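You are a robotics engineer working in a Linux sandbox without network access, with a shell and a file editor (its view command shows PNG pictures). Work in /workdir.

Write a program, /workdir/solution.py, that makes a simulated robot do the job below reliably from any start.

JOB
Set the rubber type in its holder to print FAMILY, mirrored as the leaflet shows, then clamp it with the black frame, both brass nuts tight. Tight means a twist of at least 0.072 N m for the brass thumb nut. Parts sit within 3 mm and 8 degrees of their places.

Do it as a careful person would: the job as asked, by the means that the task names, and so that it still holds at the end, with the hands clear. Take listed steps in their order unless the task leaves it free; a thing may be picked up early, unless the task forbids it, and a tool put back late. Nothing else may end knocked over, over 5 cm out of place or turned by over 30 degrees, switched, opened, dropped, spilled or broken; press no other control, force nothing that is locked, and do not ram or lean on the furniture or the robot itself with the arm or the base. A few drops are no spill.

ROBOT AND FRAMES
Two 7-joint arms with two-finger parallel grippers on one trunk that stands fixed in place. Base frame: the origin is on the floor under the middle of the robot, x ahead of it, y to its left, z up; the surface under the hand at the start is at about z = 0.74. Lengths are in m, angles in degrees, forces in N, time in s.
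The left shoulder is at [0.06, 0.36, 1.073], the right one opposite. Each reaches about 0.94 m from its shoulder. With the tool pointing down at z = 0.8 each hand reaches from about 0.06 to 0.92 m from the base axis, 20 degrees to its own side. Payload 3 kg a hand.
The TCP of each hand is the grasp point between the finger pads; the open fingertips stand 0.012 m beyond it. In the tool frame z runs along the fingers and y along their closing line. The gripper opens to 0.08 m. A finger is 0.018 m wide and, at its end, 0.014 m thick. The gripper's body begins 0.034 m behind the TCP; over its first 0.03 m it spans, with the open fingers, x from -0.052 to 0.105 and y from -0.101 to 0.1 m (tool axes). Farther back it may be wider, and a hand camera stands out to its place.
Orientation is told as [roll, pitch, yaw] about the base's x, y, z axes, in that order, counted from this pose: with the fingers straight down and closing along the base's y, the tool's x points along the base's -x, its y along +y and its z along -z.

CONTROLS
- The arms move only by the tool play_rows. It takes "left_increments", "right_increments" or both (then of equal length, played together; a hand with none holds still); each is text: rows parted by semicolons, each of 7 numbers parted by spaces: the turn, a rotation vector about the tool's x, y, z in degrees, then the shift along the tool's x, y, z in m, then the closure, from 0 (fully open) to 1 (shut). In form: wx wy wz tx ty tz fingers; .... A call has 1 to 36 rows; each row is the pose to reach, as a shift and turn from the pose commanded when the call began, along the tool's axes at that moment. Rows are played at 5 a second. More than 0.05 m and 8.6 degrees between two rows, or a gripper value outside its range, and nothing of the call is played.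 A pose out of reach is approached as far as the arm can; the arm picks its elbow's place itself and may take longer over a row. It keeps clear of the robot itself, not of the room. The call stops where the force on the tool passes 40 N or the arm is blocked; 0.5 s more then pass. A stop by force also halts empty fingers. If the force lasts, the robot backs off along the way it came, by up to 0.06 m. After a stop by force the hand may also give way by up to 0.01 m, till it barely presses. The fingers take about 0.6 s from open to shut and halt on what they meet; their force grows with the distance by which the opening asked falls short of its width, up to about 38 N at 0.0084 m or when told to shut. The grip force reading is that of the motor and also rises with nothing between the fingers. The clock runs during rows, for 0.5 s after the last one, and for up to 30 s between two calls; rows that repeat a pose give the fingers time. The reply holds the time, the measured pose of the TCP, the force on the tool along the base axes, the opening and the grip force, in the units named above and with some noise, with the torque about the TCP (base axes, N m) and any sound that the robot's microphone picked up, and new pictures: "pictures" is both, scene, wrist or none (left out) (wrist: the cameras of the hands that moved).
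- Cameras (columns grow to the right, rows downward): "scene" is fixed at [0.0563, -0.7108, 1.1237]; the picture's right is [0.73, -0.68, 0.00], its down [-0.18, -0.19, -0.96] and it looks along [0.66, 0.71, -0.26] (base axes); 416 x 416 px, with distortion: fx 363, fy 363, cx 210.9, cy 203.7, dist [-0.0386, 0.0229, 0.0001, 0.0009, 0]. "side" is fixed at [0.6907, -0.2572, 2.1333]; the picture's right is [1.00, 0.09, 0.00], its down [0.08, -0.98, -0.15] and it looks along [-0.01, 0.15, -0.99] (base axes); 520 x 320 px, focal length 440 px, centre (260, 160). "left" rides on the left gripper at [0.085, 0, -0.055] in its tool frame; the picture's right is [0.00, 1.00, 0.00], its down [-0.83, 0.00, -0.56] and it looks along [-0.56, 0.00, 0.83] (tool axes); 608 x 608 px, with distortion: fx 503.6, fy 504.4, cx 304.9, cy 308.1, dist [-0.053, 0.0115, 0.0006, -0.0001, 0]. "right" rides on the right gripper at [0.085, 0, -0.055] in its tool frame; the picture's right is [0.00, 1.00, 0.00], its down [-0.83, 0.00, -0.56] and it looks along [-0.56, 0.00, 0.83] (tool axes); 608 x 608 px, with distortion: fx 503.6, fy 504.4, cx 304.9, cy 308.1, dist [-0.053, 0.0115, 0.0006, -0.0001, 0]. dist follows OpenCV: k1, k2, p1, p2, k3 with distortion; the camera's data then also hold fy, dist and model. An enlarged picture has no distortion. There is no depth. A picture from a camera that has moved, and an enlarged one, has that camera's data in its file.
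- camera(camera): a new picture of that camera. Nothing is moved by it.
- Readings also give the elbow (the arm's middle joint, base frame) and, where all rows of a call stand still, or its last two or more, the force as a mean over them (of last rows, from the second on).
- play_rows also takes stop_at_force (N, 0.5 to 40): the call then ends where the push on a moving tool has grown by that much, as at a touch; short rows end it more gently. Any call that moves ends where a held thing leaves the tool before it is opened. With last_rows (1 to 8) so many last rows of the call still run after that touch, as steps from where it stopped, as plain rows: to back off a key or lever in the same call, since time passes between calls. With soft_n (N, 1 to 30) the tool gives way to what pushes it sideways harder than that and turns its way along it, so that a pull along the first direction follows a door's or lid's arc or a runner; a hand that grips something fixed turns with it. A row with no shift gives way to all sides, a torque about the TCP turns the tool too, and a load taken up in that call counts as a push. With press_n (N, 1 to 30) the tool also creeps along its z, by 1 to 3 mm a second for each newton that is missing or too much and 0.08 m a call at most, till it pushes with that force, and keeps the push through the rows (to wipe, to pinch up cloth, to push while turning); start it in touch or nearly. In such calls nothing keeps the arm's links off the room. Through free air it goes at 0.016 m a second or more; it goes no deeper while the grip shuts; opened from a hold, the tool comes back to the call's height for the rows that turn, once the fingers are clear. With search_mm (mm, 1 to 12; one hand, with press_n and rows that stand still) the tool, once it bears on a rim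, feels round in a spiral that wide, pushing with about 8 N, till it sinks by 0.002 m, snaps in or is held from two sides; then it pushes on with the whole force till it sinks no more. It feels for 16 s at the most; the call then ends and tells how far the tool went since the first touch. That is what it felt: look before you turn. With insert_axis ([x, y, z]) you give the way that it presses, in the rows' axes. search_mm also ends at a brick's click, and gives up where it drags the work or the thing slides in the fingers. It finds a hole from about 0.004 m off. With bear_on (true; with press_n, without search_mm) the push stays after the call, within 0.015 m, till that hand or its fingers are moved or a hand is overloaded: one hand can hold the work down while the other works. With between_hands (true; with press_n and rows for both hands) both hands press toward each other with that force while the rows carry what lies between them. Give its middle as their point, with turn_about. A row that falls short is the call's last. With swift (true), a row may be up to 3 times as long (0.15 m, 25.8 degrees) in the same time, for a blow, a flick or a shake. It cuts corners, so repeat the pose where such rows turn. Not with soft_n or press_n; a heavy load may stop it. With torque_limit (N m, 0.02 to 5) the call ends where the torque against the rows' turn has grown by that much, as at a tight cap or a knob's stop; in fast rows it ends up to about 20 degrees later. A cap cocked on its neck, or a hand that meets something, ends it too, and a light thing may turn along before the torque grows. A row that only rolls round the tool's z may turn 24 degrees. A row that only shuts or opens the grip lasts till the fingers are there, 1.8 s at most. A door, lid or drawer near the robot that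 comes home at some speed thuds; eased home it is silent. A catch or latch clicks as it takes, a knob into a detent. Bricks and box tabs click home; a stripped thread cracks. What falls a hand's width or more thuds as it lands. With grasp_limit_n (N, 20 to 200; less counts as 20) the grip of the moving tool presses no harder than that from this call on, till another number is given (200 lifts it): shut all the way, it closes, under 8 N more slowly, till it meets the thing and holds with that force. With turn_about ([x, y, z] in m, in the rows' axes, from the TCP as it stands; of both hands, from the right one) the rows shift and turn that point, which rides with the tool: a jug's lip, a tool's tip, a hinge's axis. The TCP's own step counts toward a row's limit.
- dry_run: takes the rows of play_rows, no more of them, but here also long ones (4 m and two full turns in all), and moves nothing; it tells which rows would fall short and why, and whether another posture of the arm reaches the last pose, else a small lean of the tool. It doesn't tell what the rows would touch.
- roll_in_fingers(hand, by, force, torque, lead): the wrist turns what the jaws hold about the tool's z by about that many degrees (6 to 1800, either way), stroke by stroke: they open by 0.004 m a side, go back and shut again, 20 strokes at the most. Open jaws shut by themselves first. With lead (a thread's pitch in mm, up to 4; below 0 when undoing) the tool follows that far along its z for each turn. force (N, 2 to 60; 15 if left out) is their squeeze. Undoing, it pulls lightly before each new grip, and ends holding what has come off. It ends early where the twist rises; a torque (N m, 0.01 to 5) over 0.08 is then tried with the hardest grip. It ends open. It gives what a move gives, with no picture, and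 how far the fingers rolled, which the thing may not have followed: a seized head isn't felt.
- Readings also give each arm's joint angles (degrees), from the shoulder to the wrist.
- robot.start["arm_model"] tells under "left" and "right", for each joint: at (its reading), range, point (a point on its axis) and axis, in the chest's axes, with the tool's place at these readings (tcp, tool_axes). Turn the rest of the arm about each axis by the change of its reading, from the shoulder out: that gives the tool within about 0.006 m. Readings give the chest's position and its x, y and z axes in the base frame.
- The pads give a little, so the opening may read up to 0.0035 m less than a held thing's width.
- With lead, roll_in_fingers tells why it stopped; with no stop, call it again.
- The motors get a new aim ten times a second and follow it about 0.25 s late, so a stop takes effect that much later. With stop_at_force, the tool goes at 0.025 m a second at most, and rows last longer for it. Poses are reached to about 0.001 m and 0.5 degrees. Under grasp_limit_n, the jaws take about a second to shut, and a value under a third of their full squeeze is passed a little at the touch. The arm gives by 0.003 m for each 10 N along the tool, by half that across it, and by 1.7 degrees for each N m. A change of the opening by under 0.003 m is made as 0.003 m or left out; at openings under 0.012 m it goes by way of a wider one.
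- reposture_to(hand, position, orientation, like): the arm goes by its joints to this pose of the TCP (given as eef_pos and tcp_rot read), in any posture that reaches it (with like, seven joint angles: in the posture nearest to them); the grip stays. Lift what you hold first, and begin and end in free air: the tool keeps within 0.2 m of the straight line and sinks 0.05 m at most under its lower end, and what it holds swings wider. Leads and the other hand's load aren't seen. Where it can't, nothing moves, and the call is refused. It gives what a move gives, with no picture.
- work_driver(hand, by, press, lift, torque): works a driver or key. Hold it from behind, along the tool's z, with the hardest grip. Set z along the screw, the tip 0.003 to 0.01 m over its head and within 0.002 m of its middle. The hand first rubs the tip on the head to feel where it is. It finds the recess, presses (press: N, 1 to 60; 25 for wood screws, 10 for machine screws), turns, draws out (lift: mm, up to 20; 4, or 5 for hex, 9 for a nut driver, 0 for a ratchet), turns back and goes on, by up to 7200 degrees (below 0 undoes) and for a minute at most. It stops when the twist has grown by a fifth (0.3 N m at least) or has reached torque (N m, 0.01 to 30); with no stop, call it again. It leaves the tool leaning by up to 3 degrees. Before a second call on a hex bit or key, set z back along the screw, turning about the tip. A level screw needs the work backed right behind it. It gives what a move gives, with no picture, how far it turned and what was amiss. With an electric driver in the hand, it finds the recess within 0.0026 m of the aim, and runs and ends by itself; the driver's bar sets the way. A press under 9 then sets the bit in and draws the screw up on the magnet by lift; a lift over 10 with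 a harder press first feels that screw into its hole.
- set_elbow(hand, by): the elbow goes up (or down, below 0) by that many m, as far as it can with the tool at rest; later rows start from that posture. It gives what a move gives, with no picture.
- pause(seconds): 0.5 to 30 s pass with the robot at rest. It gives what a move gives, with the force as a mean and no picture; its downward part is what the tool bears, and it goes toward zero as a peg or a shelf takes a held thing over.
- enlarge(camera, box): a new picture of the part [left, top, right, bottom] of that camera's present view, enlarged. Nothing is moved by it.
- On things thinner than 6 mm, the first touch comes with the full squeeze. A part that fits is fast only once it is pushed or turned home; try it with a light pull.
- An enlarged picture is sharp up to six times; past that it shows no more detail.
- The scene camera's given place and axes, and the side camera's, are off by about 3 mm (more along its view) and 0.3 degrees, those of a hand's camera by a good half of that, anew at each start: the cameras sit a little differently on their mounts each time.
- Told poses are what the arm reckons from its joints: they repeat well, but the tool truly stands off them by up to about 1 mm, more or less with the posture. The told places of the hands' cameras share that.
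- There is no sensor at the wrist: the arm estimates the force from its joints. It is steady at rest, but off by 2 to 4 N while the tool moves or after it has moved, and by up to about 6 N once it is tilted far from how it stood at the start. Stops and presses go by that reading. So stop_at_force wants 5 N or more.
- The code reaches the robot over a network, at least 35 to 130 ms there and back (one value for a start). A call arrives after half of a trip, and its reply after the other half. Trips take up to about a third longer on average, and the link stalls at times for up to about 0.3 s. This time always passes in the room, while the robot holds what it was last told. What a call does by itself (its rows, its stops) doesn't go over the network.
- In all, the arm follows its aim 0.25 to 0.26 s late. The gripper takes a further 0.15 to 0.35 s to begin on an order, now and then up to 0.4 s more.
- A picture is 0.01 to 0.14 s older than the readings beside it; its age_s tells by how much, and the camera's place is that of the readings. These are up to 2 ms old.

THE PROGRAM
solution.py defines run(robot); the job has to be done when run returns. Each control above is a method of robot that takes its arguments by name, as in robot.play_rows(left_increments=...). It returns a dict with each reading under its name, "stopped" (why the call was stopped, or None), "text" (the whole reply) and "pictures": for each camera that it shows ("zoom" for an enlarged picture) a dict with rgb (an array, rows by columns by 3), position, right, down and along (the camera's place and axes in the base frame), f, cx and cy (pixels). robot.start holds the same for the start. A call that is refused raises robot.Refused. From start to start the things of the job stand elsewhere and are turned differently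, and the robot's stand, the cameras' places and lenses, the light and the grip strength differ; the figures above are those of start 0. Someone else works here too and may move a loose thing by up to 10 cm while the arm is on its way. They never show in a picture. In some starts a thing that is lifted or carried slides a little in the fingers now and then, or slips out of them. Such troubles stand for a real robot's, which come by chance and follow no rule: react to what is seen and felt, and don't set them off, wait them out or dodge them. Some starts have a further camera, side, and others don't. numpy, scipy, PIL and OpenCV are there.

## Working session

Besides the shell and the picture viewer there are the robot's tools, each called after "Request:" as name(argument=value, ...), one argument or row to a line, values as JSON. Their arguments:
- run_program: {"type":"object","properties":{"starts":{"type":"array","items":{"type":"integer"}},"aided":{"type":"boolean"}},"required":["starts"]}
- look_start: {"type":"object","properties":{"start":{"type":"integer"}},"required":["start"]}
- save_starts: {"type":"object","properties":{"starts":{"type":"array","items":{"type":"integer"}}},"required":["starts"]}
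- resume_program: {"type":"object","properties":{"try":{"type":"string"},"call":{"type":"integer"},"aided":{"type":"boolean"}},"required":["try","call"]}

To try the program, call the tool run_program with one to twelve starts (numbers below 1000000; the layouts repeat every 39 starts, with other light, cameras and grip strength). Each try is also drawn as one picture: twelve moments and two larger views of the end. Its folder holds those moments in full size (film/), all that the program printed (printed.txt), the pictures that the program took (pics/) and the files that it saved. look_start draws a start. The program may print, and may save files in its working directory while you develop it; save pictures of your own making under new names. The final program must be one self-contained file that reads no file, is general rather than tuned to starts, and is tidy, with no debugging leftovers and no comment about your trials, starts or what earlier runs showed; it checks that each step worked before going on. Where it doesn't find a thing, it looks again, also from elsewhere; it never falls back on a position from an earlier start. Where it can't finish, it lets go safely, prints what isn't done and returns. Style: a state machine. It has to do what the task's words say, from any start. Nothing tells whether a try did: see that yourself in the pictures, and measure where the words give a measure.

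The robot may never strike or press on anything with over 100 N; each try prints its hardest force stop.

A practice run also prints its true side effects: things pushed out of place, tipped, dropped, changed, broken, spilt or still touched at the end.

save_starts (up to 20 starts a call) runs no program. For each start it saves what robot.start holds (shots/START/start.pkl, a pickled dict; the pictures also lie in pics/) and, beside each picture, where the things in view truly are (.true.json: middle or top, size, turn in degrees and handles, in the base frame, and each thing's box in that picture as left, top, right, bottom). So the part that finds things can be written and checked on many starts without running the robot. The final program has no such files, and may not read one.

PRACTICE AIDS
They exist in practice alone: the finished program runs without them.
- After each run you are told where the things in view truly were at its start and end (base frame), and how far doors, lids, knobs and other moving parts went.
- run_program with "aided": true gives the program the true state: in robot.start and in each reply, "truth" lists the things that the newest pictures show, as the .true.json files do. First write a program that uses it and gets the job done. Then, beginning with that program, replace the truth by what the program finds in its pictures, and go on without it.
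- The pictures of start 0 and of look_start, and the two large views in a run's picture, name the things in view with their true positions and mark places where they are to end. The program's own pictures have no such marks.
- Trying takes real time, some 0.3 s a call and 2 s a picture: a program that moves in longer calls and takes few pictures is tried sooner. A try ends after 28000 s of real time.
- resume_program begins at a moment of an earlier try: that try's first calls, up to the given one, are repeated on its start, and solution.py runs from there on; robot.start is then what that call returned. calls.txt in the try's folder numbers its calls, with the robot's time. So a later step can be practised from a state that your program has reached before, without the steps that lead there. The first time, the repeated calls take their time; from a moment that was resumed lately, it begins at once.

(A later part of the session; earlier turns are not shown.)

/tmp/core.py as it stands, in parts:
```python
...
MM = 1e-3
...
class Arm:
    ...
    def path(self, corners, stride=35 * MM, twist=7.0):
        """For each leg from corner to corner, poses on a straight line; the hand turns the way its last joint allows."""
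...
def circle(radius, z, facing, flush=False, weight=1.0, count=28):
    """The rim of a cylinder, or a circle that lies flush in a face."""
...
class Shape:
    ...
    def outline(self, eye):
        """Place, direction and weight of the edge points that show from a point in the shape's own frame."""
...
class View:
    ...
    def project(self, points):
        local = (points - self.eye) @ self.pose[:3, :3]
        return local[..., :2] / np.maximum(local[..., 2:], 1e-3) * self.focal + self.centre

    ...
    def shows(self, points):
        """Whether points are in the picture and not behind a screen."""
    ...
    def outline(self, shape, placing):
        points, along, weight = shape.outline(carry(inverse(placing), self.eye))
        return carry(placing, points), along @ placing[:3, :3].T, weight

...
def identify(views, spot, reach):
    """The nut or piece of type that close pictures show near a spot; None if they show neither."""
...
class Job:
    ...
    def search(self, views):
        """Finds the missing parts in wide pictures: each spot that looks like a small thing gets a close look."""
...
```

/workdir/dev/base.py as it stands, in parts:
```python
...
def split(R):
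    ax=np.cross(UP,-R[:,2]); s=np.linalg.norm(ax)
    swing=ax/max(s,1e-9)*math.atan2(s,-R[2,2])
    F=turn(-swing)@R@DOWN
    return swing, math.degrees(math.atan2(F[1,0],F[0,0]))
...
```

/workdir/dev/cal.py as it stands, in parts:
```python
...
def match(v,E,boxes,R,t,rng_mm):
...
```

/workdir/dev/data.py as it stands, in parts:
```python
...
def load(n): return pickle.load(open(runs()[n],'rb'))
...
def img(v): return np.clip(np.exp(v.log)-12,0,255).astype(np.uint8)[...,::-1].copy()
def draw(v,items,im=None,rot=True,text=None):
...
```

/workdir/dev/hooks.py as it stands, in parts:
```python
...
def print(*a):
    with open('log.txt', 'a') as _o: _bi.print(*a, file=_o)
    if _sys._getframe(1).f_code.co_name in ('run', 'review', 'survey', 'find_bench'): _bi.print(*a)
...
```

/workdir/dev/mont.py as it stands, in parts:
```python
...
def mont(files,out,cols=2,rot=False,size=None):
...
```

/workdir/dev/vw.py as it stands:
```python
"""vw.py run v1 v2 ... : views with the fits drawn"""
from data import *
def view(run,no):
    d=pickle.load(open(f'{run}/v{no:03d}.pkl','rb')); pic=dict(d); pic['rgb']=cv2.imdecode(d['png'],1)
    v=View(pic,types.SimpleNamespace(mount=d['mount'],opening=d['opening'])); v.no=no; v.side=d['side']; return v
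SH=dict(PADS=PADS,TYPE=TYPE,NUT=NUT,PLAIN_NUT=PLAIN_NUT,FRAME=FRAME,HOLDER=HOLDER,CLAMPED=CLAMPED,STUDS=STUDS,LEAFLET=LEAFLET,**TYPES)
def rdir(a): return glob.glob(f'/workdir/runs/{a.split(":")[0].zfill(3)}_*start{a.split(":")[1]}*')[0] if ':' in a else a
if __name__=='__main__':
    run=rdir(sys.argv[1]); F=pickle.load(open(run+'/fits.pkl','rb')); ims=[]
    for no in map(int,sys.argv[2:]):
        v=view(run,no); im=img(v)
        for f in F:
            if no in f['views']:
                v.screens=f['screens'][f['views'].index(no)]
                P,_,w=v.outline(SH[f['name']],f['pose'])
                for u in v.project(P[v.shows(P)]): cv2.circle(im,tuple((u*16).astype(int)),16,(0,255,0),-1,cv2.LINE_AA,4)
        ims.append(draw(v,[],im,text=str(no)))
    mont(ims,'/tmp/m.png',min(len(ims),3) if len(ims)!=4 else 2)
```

```bash
cd /workdir/dev; cat > vv.py <<'EOF'
"""vv.py run:start:v ... raw views (with fits drawn if trailing +)"""
from vw import *
ims=[]
for a in sys.argv[1:]:
    r,s,no=a.rstrip('+').split(':'); run=rdir(r+':'+s); no=int(no); v=view(run,no); im=img(v)
    if a.endswith('+'):
        for f in pickle.load(open(run+'/fits.pkl','rb')):
            if no in f['views']:
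                v.screens=f['screens'][f['views'].index(no)]
                P,_,w=v.outline(SH[f['name']],f['pose'])
                for u in v.project(P[v.shows(P)]): cv2.circle(im,tuple((u*16).astype(int)),16,(0,255,0),-1,cv2.LINE_AA,4)
    ims.append(draw(v,[],im,text=a))
mont(ims,'/tmp/m.png',min(len(ims),3) if len(ims)!=4 else 2)
EOF
python vv.py 22:60:58+ 22:77:54+ 22:39:67+ 22:60:59
```

```text
(no output)
```

View /tmp/m.png

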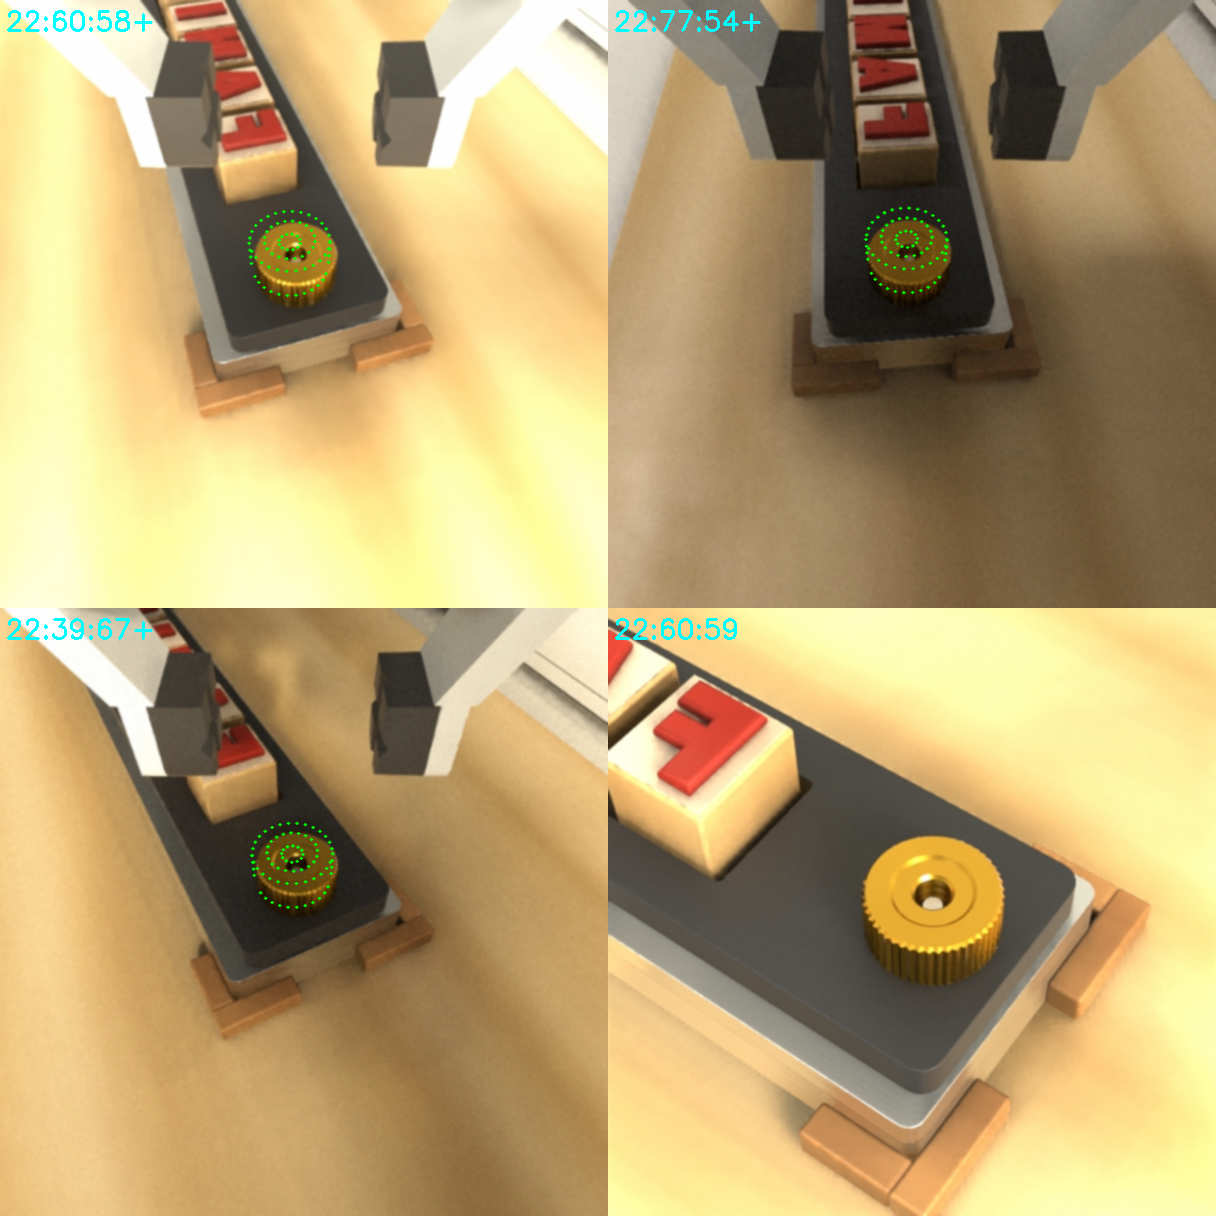

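```bash
cd /workdir; cp solution.py /tmp/sol22.py; cat > solution.py <<'EOF'
def run(robot):
    def show(tag, r):
        print(tag, r['t'], r['stopped'], r['right_eef_pos'], 'open', r['right_opening'], 'grip', r['right_gripper_force'], r['right_force'])
    for k in range(4):
        show('pause', robot.pause(seconds=5))
    r = robot.camera(camera='right')
    for k in range(6):
        s = 1 if k % 2 == 0 else -1
        show('move', robot.play_rows(right_increments=';'.join(f'0 0 0 0 {s*0.03*i} 0 1' for i in range(1, 6)), pictures='none'))
EOF
```

```text
(no output)
```

Request:
resume_program(
  try="022_start43",
  call=133,
)

```text
start 43: the program ran to its end; ended at 323 s after 11 calls; force stops 0; side effects: none; picture: runs/023_start43/film.png
truly, at the start (base frame, m): rubber type f middle [0.733, 0.084, 0.765], turned 46.0 degrees; rubber type a middle [0.676, -0.364, 0.765], turned 105.0 degrees; rubber type m middle [0.762, 0.22, 0.754], turned 180.0 degrees; rubber type i middle [0.8, -0.338, 0.751], turned -31.0 degrees; rubber type l middle [0.708, 0.186, 0.765], turned -20.0 degrees; rubber type y middle [0.699, -0.278, 0.765], turned -53.0 degrees; black clamp frame middle [0.72, -0.12, 0.753], turned -90.0 degrees; brass thumb nut middle [0.786, -0.051, 0.745], turned -150.0 degrees; brass thumb nut middle [0.531, -0.202, 0.754], turned 52.0 degrees; metal type holder middle [0.615, -0.12, 0.764], turned -90.0 degrees; rubber type board middle [0.64, -0.12, 0.748], turned -90.0 degrees; word stamp leaflet middle [0.917, -0.142, 0.873], turned -91.0 degrees
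truly, at the end (base frame, m): rubber type f middle [0.616, -0.184, 0.775], turned -90.0 degrees; rubber type a middle [0.616, -0.158, 0.775], turned -90.0 degrees; rubber type m middle [0.445, 0.029, 0.751], turned 173.0 degrees; rubber type i middle [0.44, -0.13, 0.751], turned 88.0 degrees; rubber type l middle [0.708, 0.186, 0.765], turned -20.0 degrees; rubber type y middle [0.699, -0.278, 0.765], turned -53.0 degrees; black clamp frame middle [0.72, -0.12, 0.753], turned -90.0 degrees; brass thumb nut middle [0.786, -0.051, 0.745], turned -150.0 degrees; brass thumb nut middle [0.531, -0.202, 0.754], turned 52.0 degrees; metal type holder middle [0.615, -0.12, 0.764], turned -90.0 degrees; rubber type board middle [0.64, -0.12, 0.748], turned -90.0 degrees
pause 295.6 None [0.4399, -0.0597, 0.7983] open 0.0221 grip 30.3 [-0.7, -1.3, -0.8]
pause 301.2 None [0.4399, -0.0597, 0.7983] open 0.0221 grip 30.2 [-0.7, -1.3, -0.8]
pause 306.8 None [0.4399, -0.0597, 0.7983] open 0.0221 grip 29.5 [-0.7, -1.3, -0.7]
pause 312.3 None [0.4399, -0.0597, 0.7983] open 0.0221 grip 29.8 [-0.7, -1.3, -0.7]
move 313.8 stopped in row 4 (right hand): the held thing left the tool; the commanded pose is now the measured one [0.444, 0.0551, 0.798] open 0.0 grip 23.5 [-0.6, -1.4, -0.5]
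move 315.3 None [0.4384, -0.0945, 0.7985] open 0.0 grip 23.2 [-1.4, -1.0, -0.3]
move 316.9 None [0.4442, 0.0551, 0.7975] open 0.0 grip 23.3 [-1.4, -1.2, -1.6]
move 318.5 None [0.4385, -0.0952, 0.7985] open 0.0 grip 23.6 [-2.8, 0.2, -1.4]
move 320.8 None [0.4446, 0.0546, 0.7981] open 0.0 grip 23.7 [-2.2, -1.0, -0.7]
move 323.1 None [0.4387, -0.095, 0.7981] open 0.0 grip 23.0 [-1.2, -0.2, -0.7]
```

```bash
cd /workdir; cat > dev/adds.py <<'EOF'
import sys,glob,re,os
rows=[]
for d in sorted(sum((glob.glob(f'/workdir/runs/{a}_*') for a in sys.argv[1:]),[])):
    f=d+'/log.txt' if os.path.exists(d+'/log.txt') else d+'/printed.txt'
    q=[];v=None
    for l in open(f):
        m=re.match(r'\s+best identify v(\[.*?\]) q([\d.]+)',l)
        if m:
            if m[1]!=v: q=[];v=m[1]
            q.append(float(m[2]))
        elif l.startswith('  add') and 'frame' not in l: rows.append((max(q),os.path.basename(d),v,q,l.strip()))
rows.sort()
for r in rows:
    if r[0]<0.80: print(*r)
import numpy as np
print(len(rows), np.histogram([r[0] for r in rows],np.arange(.6,1.01,.05)))
EOF
python dev/adds.py 020 021 022 | cut -c1-140; python -c "
import pickle
s=pickle.load(open('/workdir/runs/022_start43/s000.pkl','rb'))['start']; print(s['arm_model']['left']['range'])"; ls shots | head -50 | tr '\n' ' '
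```

```text
0.63 022_start43 [83, 84] [0.58, 0.62, 0.63] add None [0.6358,-0.0051,0.7564] tilt46 yaw180
0.64 022_start77 [182, 183] [0.54, 0.57, 0.64] add None [0.5728,-0.5484,0.7393] tilt58 yaw-180
0.64 022_start77 [200, 201] [0.64, 0.54, 0.54] add nut [0.6403,-0.1941,0.7425] tilt64 yaw0
0.66 022_start77 [114, 115] [0.54, 0.66, 0.62] add None [0.6758,0.0425,0.7636] tilt59 yaw164
0.66 022_start77 [206, 207] [0.56, 0.59, 0.66] add None [0.6474,0.0507,0.7473] tilt138 yaw-86
0.68 022_start77 [55, 56] [0.55, 0.62, 0.68] add None [0.673,-0.163,0.7675] tilt56 yaw152
0.69 022_start60 [59, 60] [0.69, 0.6, 0.65] add nut [0.7314,-0.1436,0.7602] tilt90 yaw-1
0.7 022_start77 [196, 197] [0.67, 0.7, 0.57] add nut [0.6394,-0.1895,0.7584] tilt70 yaw-1
0.71 022_start43 [85, 86] [0.59, 0.71, 0.64] add None [0.6428,0.0011,0.7456] tilt34 yaw174
0.71 022_start60 [77, 78] [0.65, 0.63, 0.71] add None [0.7406,-0.1412,0.7474] tilt29 yaw7
0.71 022_start77 [204, 205] [0.71, 0.68, 0.66] add nut [0.6384,-0.192,0.7468] tilt63 yaw3
0.72 022_start60 [71, 72] [0.72, 0.61, 0.6] add nut [0.7442,-0.1483,0.7465] tilt69 yaw159
0.73 022_start43 [81, 82] [0.73, 0.55, 0.63] add nut [0.5184,-0.5934,0.7404] tilt55 yaw0
0.75 022_start77 [126, 127] [0.75, 0.26, 0.37] add nut [0.6336,-0.056,0.7653] tilt62 yaw-8
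0.76 022_start60 [65, 66] [0.76, 0.67, 0.67] add nut [0.7451,-0.1481,0.7455] tilt69 yaw138
0.79 021_start1 [12, 13] [0.5, 0.79] add M [0.534,0.2336,0.7644] tilt0 yaw-3
0.79 022_start77 [158, 159] [0.79, 0.74] add nut [0.6362,0.0496,0.749] tilt62 yaw-7
193 (array([  3,   5,   6,   5,   7,  55, 108,   4]), array([0.6 , 0.65, 0.7 , 0.75, 0.8 , 0.85, 0.9 , 0.95, 1.  ]))
[[-164.0, 164.0], [-99.0, 99.0], [-164.0, 164.0], [6.0, 174.0], [-164.0, 164.0], [-33.0, 179.0], [-209.0, 119.0]]
0 1 10 11 12 13 14 15 16 17 18 19 2 20 21 22 23 24 25 26 27 28 29 3 30 31 32 33 34 35 36 37 38 4 5 6 7 8 9 
```

View /workdir/start0/pics/000_side.png

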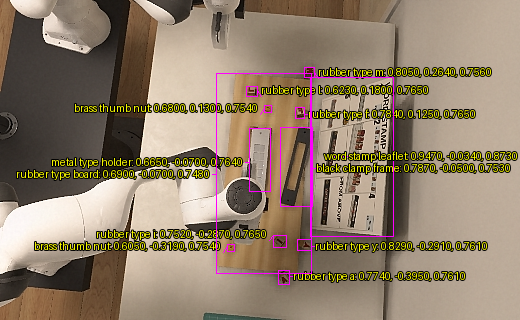

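```bash
cd /workdir; sed -i 's/if r\[0\]<0.80/if r[0]<0.86 and r[0]>=0.8 or r[0]>=0.86 and re.search(r"tilt(5|6|7)\\d",r[4])/' dev/adds.py; python dev/adds.py 020 021 022 | cut -c1-140; cd dev; cat > gh.py <<'EOF'
"""gh.py run:start:v ... identify offline and draw"""
from vw import *
import re
ims=[]
for a in sys.argv[1:]:
    r,s,no=a.split(':'); run=rdir(r+':'+s); no=int(no)
    L=open(run+'/log.txt').read(); m=re.search(r'best identify v\[%d, \d+\] q\S+ at (\[.*?\])'%no,L); spot=np.array(eval(m[1]))
    V=[view(run,no),view(run,no+1)]; p=identify(V,spot,5*MM)
    for v in V:
        im=img(v)
        if p:
            P,_,w=v.outline(p.shape,p.pose)
            for u in v.project(P[v.shows(P)]): cv2.circle(im,tuple((u*16).astype(int)),24,(0,255,0),-1,cv2.LINE_AA,4)
        ims.append(cv2.resize(draw(v,[],im,text=a),(400,400)))
mont(ims,'/tmp/m.png',4)
EOF
python gh.py 22:77:158 22:60:65 22:43:81 22:43:85 22:77:126 22:60:59
```

```text
0.8 020_start1 [12, 13] [0.62, 0.8] add M [0.5341,0.2333,0.7649] tilt0 yaw-3
0.8 022_start77 [198, 199] [0.8, 0.75] add nut [0.6372,0.0514,0.745] tilt58 yaw-11
0.83 020_start3 [12, 13] [0.62, 0.83] add F [0.7846,0.1058,0.7532] tilt0 yaw26
0.83 022_start43 [12, 13] [0.59, 0.83] add F [0.7336,0.085,0.7645] tilt0 yaw47
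0.84 021_start1 [24, 25] [0.55, 0.84] add F [0.7578,0.2505,0.7644] tilt0 yaw174
0.84 022_start77 [87, 88] [0.84] add nut [0.639,0.0299,0.7547] tilt71 yaw0
0.85 020_start1 [24, 25] [0.48, 0.85] add F [0.758,0.2504,0.7649] tilt0 yaw174
0.85 022_start77 [118, 119] [0.85] add nut [0.6388,-0.0409,0.7554] tilt72 yaw0
0.85 022_start77 [65, 66] [0.85] add nut [0.5159,-0.1496,0.7456] tilt180 yaw9
0.86 022_start43 [111, 112] [0.86] add nut [0.6429,-0.0511,0.7565] tilt56 yaw-0
0.87 022_start77 [128, 129] [0.87] add nut [0.6383,0.0499,0.7477] tilt62 yaw0
0.87 022_start77 [156, 157] [0.87] add nut [0.6391,0.0255,0.7541] tilt71 yaw-0
0.87 022_start77 [202, 203] [0.87] add nut [0.6384,0.049,0.7472] tilt63 yaw-0
0.9 022_start43 [115, 116] [0.9] add nut [0.5986,-0.128,0.7556] tilt60 yaw0
0.92 022_start43 [119, 120] [0.92] add nut [0.5974,-0.175,0.7555] tilt67 yaw-19
0.92 022_start77 [120, 121] [0.92] add nut [0.6377,0.0541,0.7483] tilt64 yaw0
1.0 022_start43 [117, 118] [1.0] add nut [0.5983,-0.1839,0.7542] tilt65 yaw17
193 (array([  3,   5,   6,   5,   7,  55, 108,   4]), array([0.6 , 0.65, 0.7 , 0.75, 0.8 , 0.85, 0.9 , 0.95, 1.  ]))
```

View /tmp/m.png

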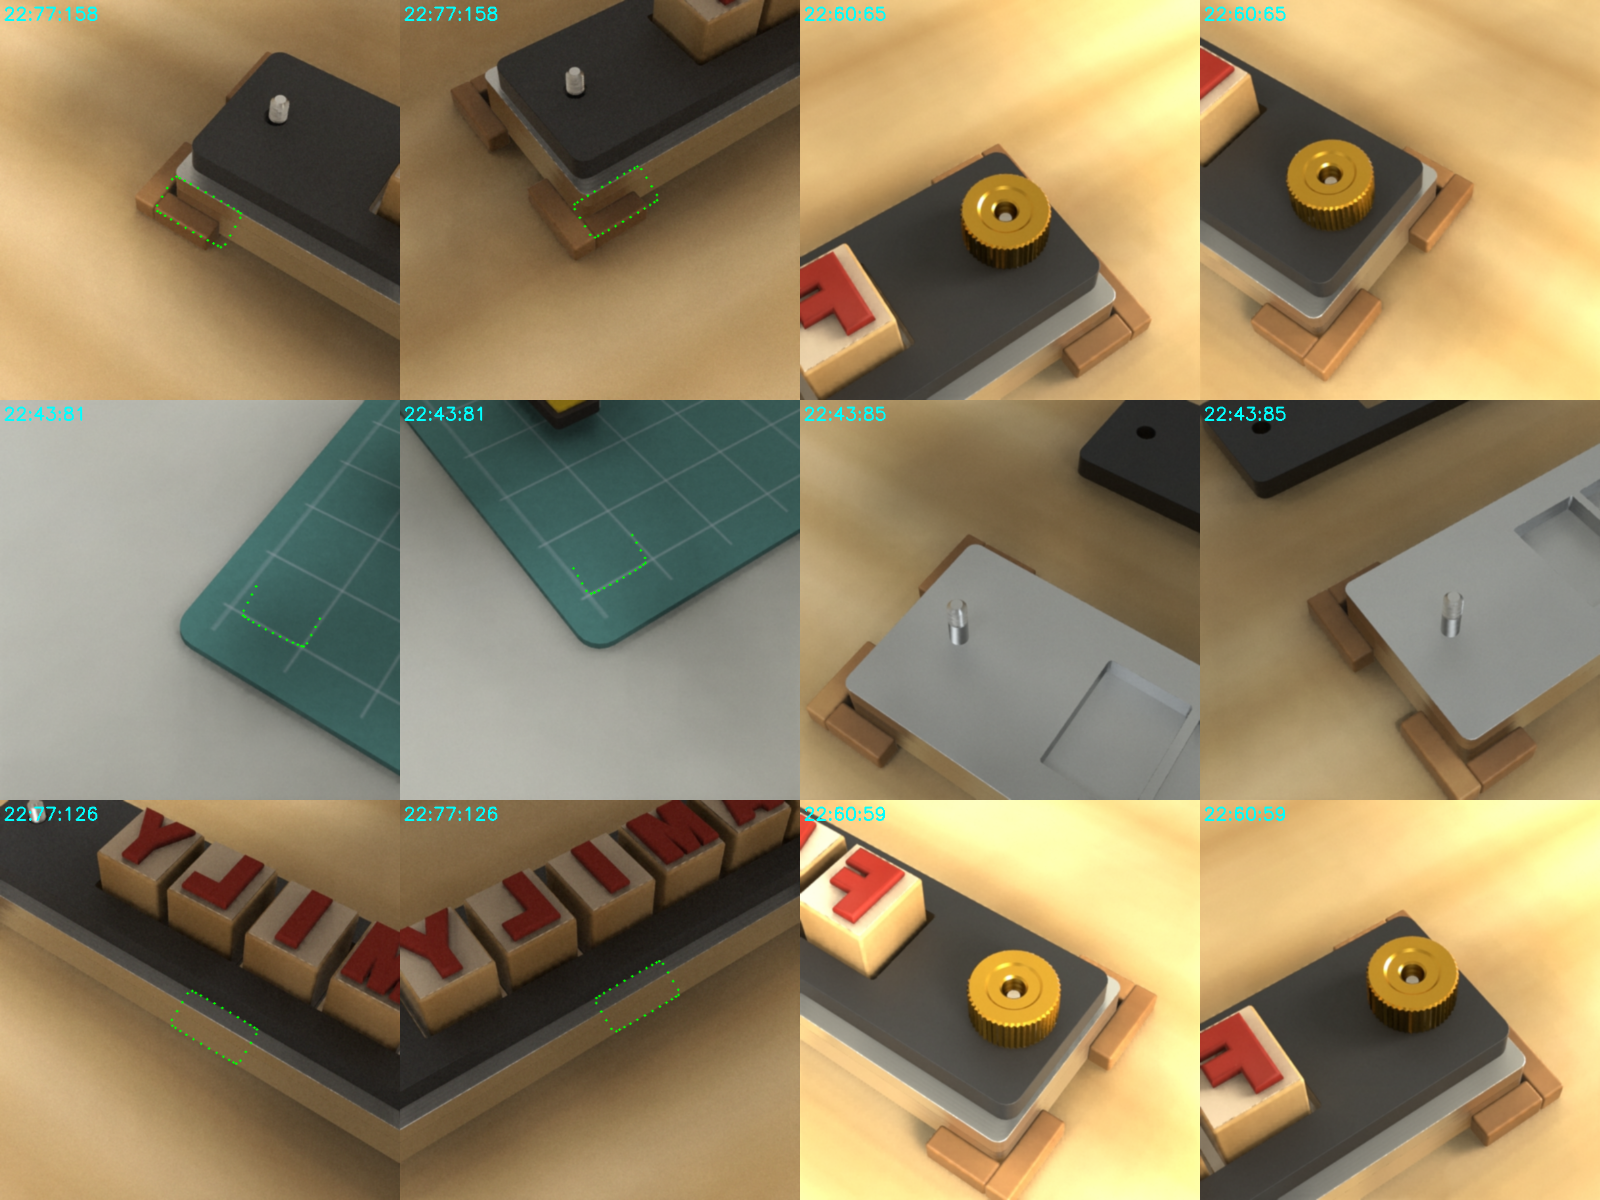

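```bash
cd /workdir; sed -n '/grasp nut \[0.8726/,/grasp nut \[0.5418/p' runs/022_start60/log.txt | grep -E "grasp nut \[0.[58]|fit (reach|measure_hold)|best measure_hold|hold|setdown|posture" | cut -c1-150; echo; grep -E "hold (True|False)" runs/022_start{44,77,43}/log.txt | grep -v "up \[-\?0.0..\?,-\?0.\?0\?.\?.\?,-\(1\|0.99\)" | cut -c10-120
```

```text
  grasp nut [0.8726,0.1374,0.7494] tilt32 yaw11 -> left c17.9 [0.8711,0.1397,0.7629] y-31 p-18 r-9 w32
   fit reach NUT v[61] q0.94 d[0.2,0.1,0.] r[0.,0.,-0.5]
  setdown [0.5407,-0.0054,0.7612] y-90 p-27 r0 tilt 18
   posture left [0.5398,-0.0041,0.8057] y-90 p-27 r-0 [-8.,41.,40.,124.,-2.,11.,-66.] ik [35.,32.,1.,119.,60.,24.,-109.] elbow [0.32, 0.341, 1.269]
   fit measure_hold NUT v[62] q0.47 d[-0.2,-1.1,1.1] r[-0.6,0.1,0.]
   best measure_hold v[62] q1.00 at [0.5395,-0.0163,0.7924]
  hold True nut [-16.,-1.1,13.3] up [-0.736,0.125,-0.665] open 0.0206
  setdown [0.5366,-0.0035,0.7673] y120 p42 r0 tilt 90
   posture left [0.5357,-0.0033,0.8123] y119 p42 r0 [9.,36.,30.,114.,134.,5.,15.] ik [37.,31.,2.,119.,124.,16.,38.] elbow [0.2951, 0.2789, 1.2849]
   call reposture_to  -> None  [0.5793,0.6404,0.9288] open 0.0798 F [0.6, 1.0, -0.5] T [-0.15, 0.19, -0.25]
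  grasp nut [0.5436,-0.0093,0.7512] tilt90 yaw-165 -> left c6.9 [0.5415,-0.0064,0.7583] y-54 p-27 r0 w31
   posture left [0.5284,0.0102,0.7973] y-54 p-27 r0 [14.,34.,24.,132.,21.,-10.,-44.] ik [40.,33.,4.,121.,89.,3.,-99.] elbow [0.2851, 0.2671, 1.2909]
   fit reach NUT v[67] q0.70 d[-2.2,2.3,-0.2] r[0.,0.,0.5]
  setdown [0.5362,-0.0129,0.7561] y-150 p46 r0 tilt 17
   posture left [0.5356,-0.0129,0.8004] y-150 p46 r-0 [92.,50.,-48.,118.,-29.,23.,-66.] ik [47.,36.,-1.,114.,-73.,47.,-42.] elbow [0.111, 0.081, 1.234
   fit measure_hold NUT v[68] q0.80 d[0.2,0.1,-2.] r[-3.8,6.5,0.]
  hold True nut [8.3,0.,10.6] up [0.944,0.,-0.331] open 0.0196
  setdown [0.5356,-0.0104,0.7595] y-0 p-19 r0 tilt 90
   posture left [0.5351,-0.0102,0.804] y-0 p-19 r0 [82.,41.,-38.,122.,38.,14.,18.] ik [37.,32.,-1.,122.,-44.,15.,77.] elbow [0.147, 0.1121, 1.2669]
   call reposture_to  -> None  [0.5792,0.6406,0.9296] open 0.0794 F [0.4, 0.8, -0.6] T [-0.05, 0.07, -0.14]
  grasp nut [0.5409,-0.0099,0.7512] tilt90 yaw-91 -> right c7.2 [0.5351,-0.0098,0.7568] y179 p46 r0 w31
   fit reach NUT v[73] q0.95 d[1.,-1.3,0.] r[0.,0.,0.1]
  setdown [0.5407,-0.0137,0.756] y90 p-27 r0 tilt 17
   posture right [0.5412,-0.0142,0.8002] y90 p-27 r-0 [-18.,48.,46.,125.,-30.,12.,-47.] ik [34.,31.,2.,121.,62.,24.,-112.] elbow [0.336, -0.39, 1.244]
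   fit measure_hold NUT v[74] q0.99 d[0.,-0.1,-0.1] r[-0.4,0.,0.]
  hold True nut [-5.3,0.,11.4] up [-0.697,0.,-0.717] open 0.0199
  setdown [0.5407,-0.0137,0.756] y90 p-27 r0 tilt 17
   call reposture_to  -> None  [0.5807,-0.6411,0.9303] open 0.0801 F [-0.8, 0.6, -1.2] T [-0.13, -0.14, -0.07]
  grasp nut [0.5418,-0.0094,0.7458] tilt0 yaw-5 -> right c0.0 [0.5418,-0.0094,0.7538] y50 p0 r0 w31

start44/log.txt:  hold True A [-5.,0.,22.6] up [0.91,0.,-0.415] open 0.0241
start44/log.txt:  hold True L [-0.7,0.,22.8] up [0.217,0.009,-0.976] open 0.0241
start44/log.txt:  hold True nut [5.4,0.,-6.9] up [0.451,0.007,0.892] open 0.0194
start44/log.txt:  hold True nut [10.4,0.1,9.6] up [0.922,0.,-0.388] open 0.0198
start77/log.txt:  hold True A [-0.6,0.,22.7] up [0.214,0.004,-0.977] open 0.024
start77/log.txt:  hold True I [0.7,-0.1,23.2] up [0.219,0.008,-0.976] open 0.0238
start77/log.txt:  hold True L [0.2,0.,23.5] up [0.216,0.014,-0.976] open 0.0238
start77/log.txt:  hold True nut [-11.1,-0.1,1.1] up [-0.981,-0.003,0.196] open 0.0196
start77/log.txt:  hold True nut [7.4,0.,10.1] up [0.924,0.,-0.382] open 0.0196
start43/log.txt:  hold True M [-1.,1.9,18.3] up [1.,-0.006,0.002] open 0.0221
start43/log.txt:  hold True None [8.4,0.4,29.8] up [-0.945,-0.023,0.327] open 0.0237
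start43/log.txt:  hold True None [2.9,0.5,15.3] up [-0.006,1.,0.001] open 0.0306
start43/log.txt:  hold True None [6.1,0.,23.9] up [-0.693,-0.002,-0.721] open 0.0239
```

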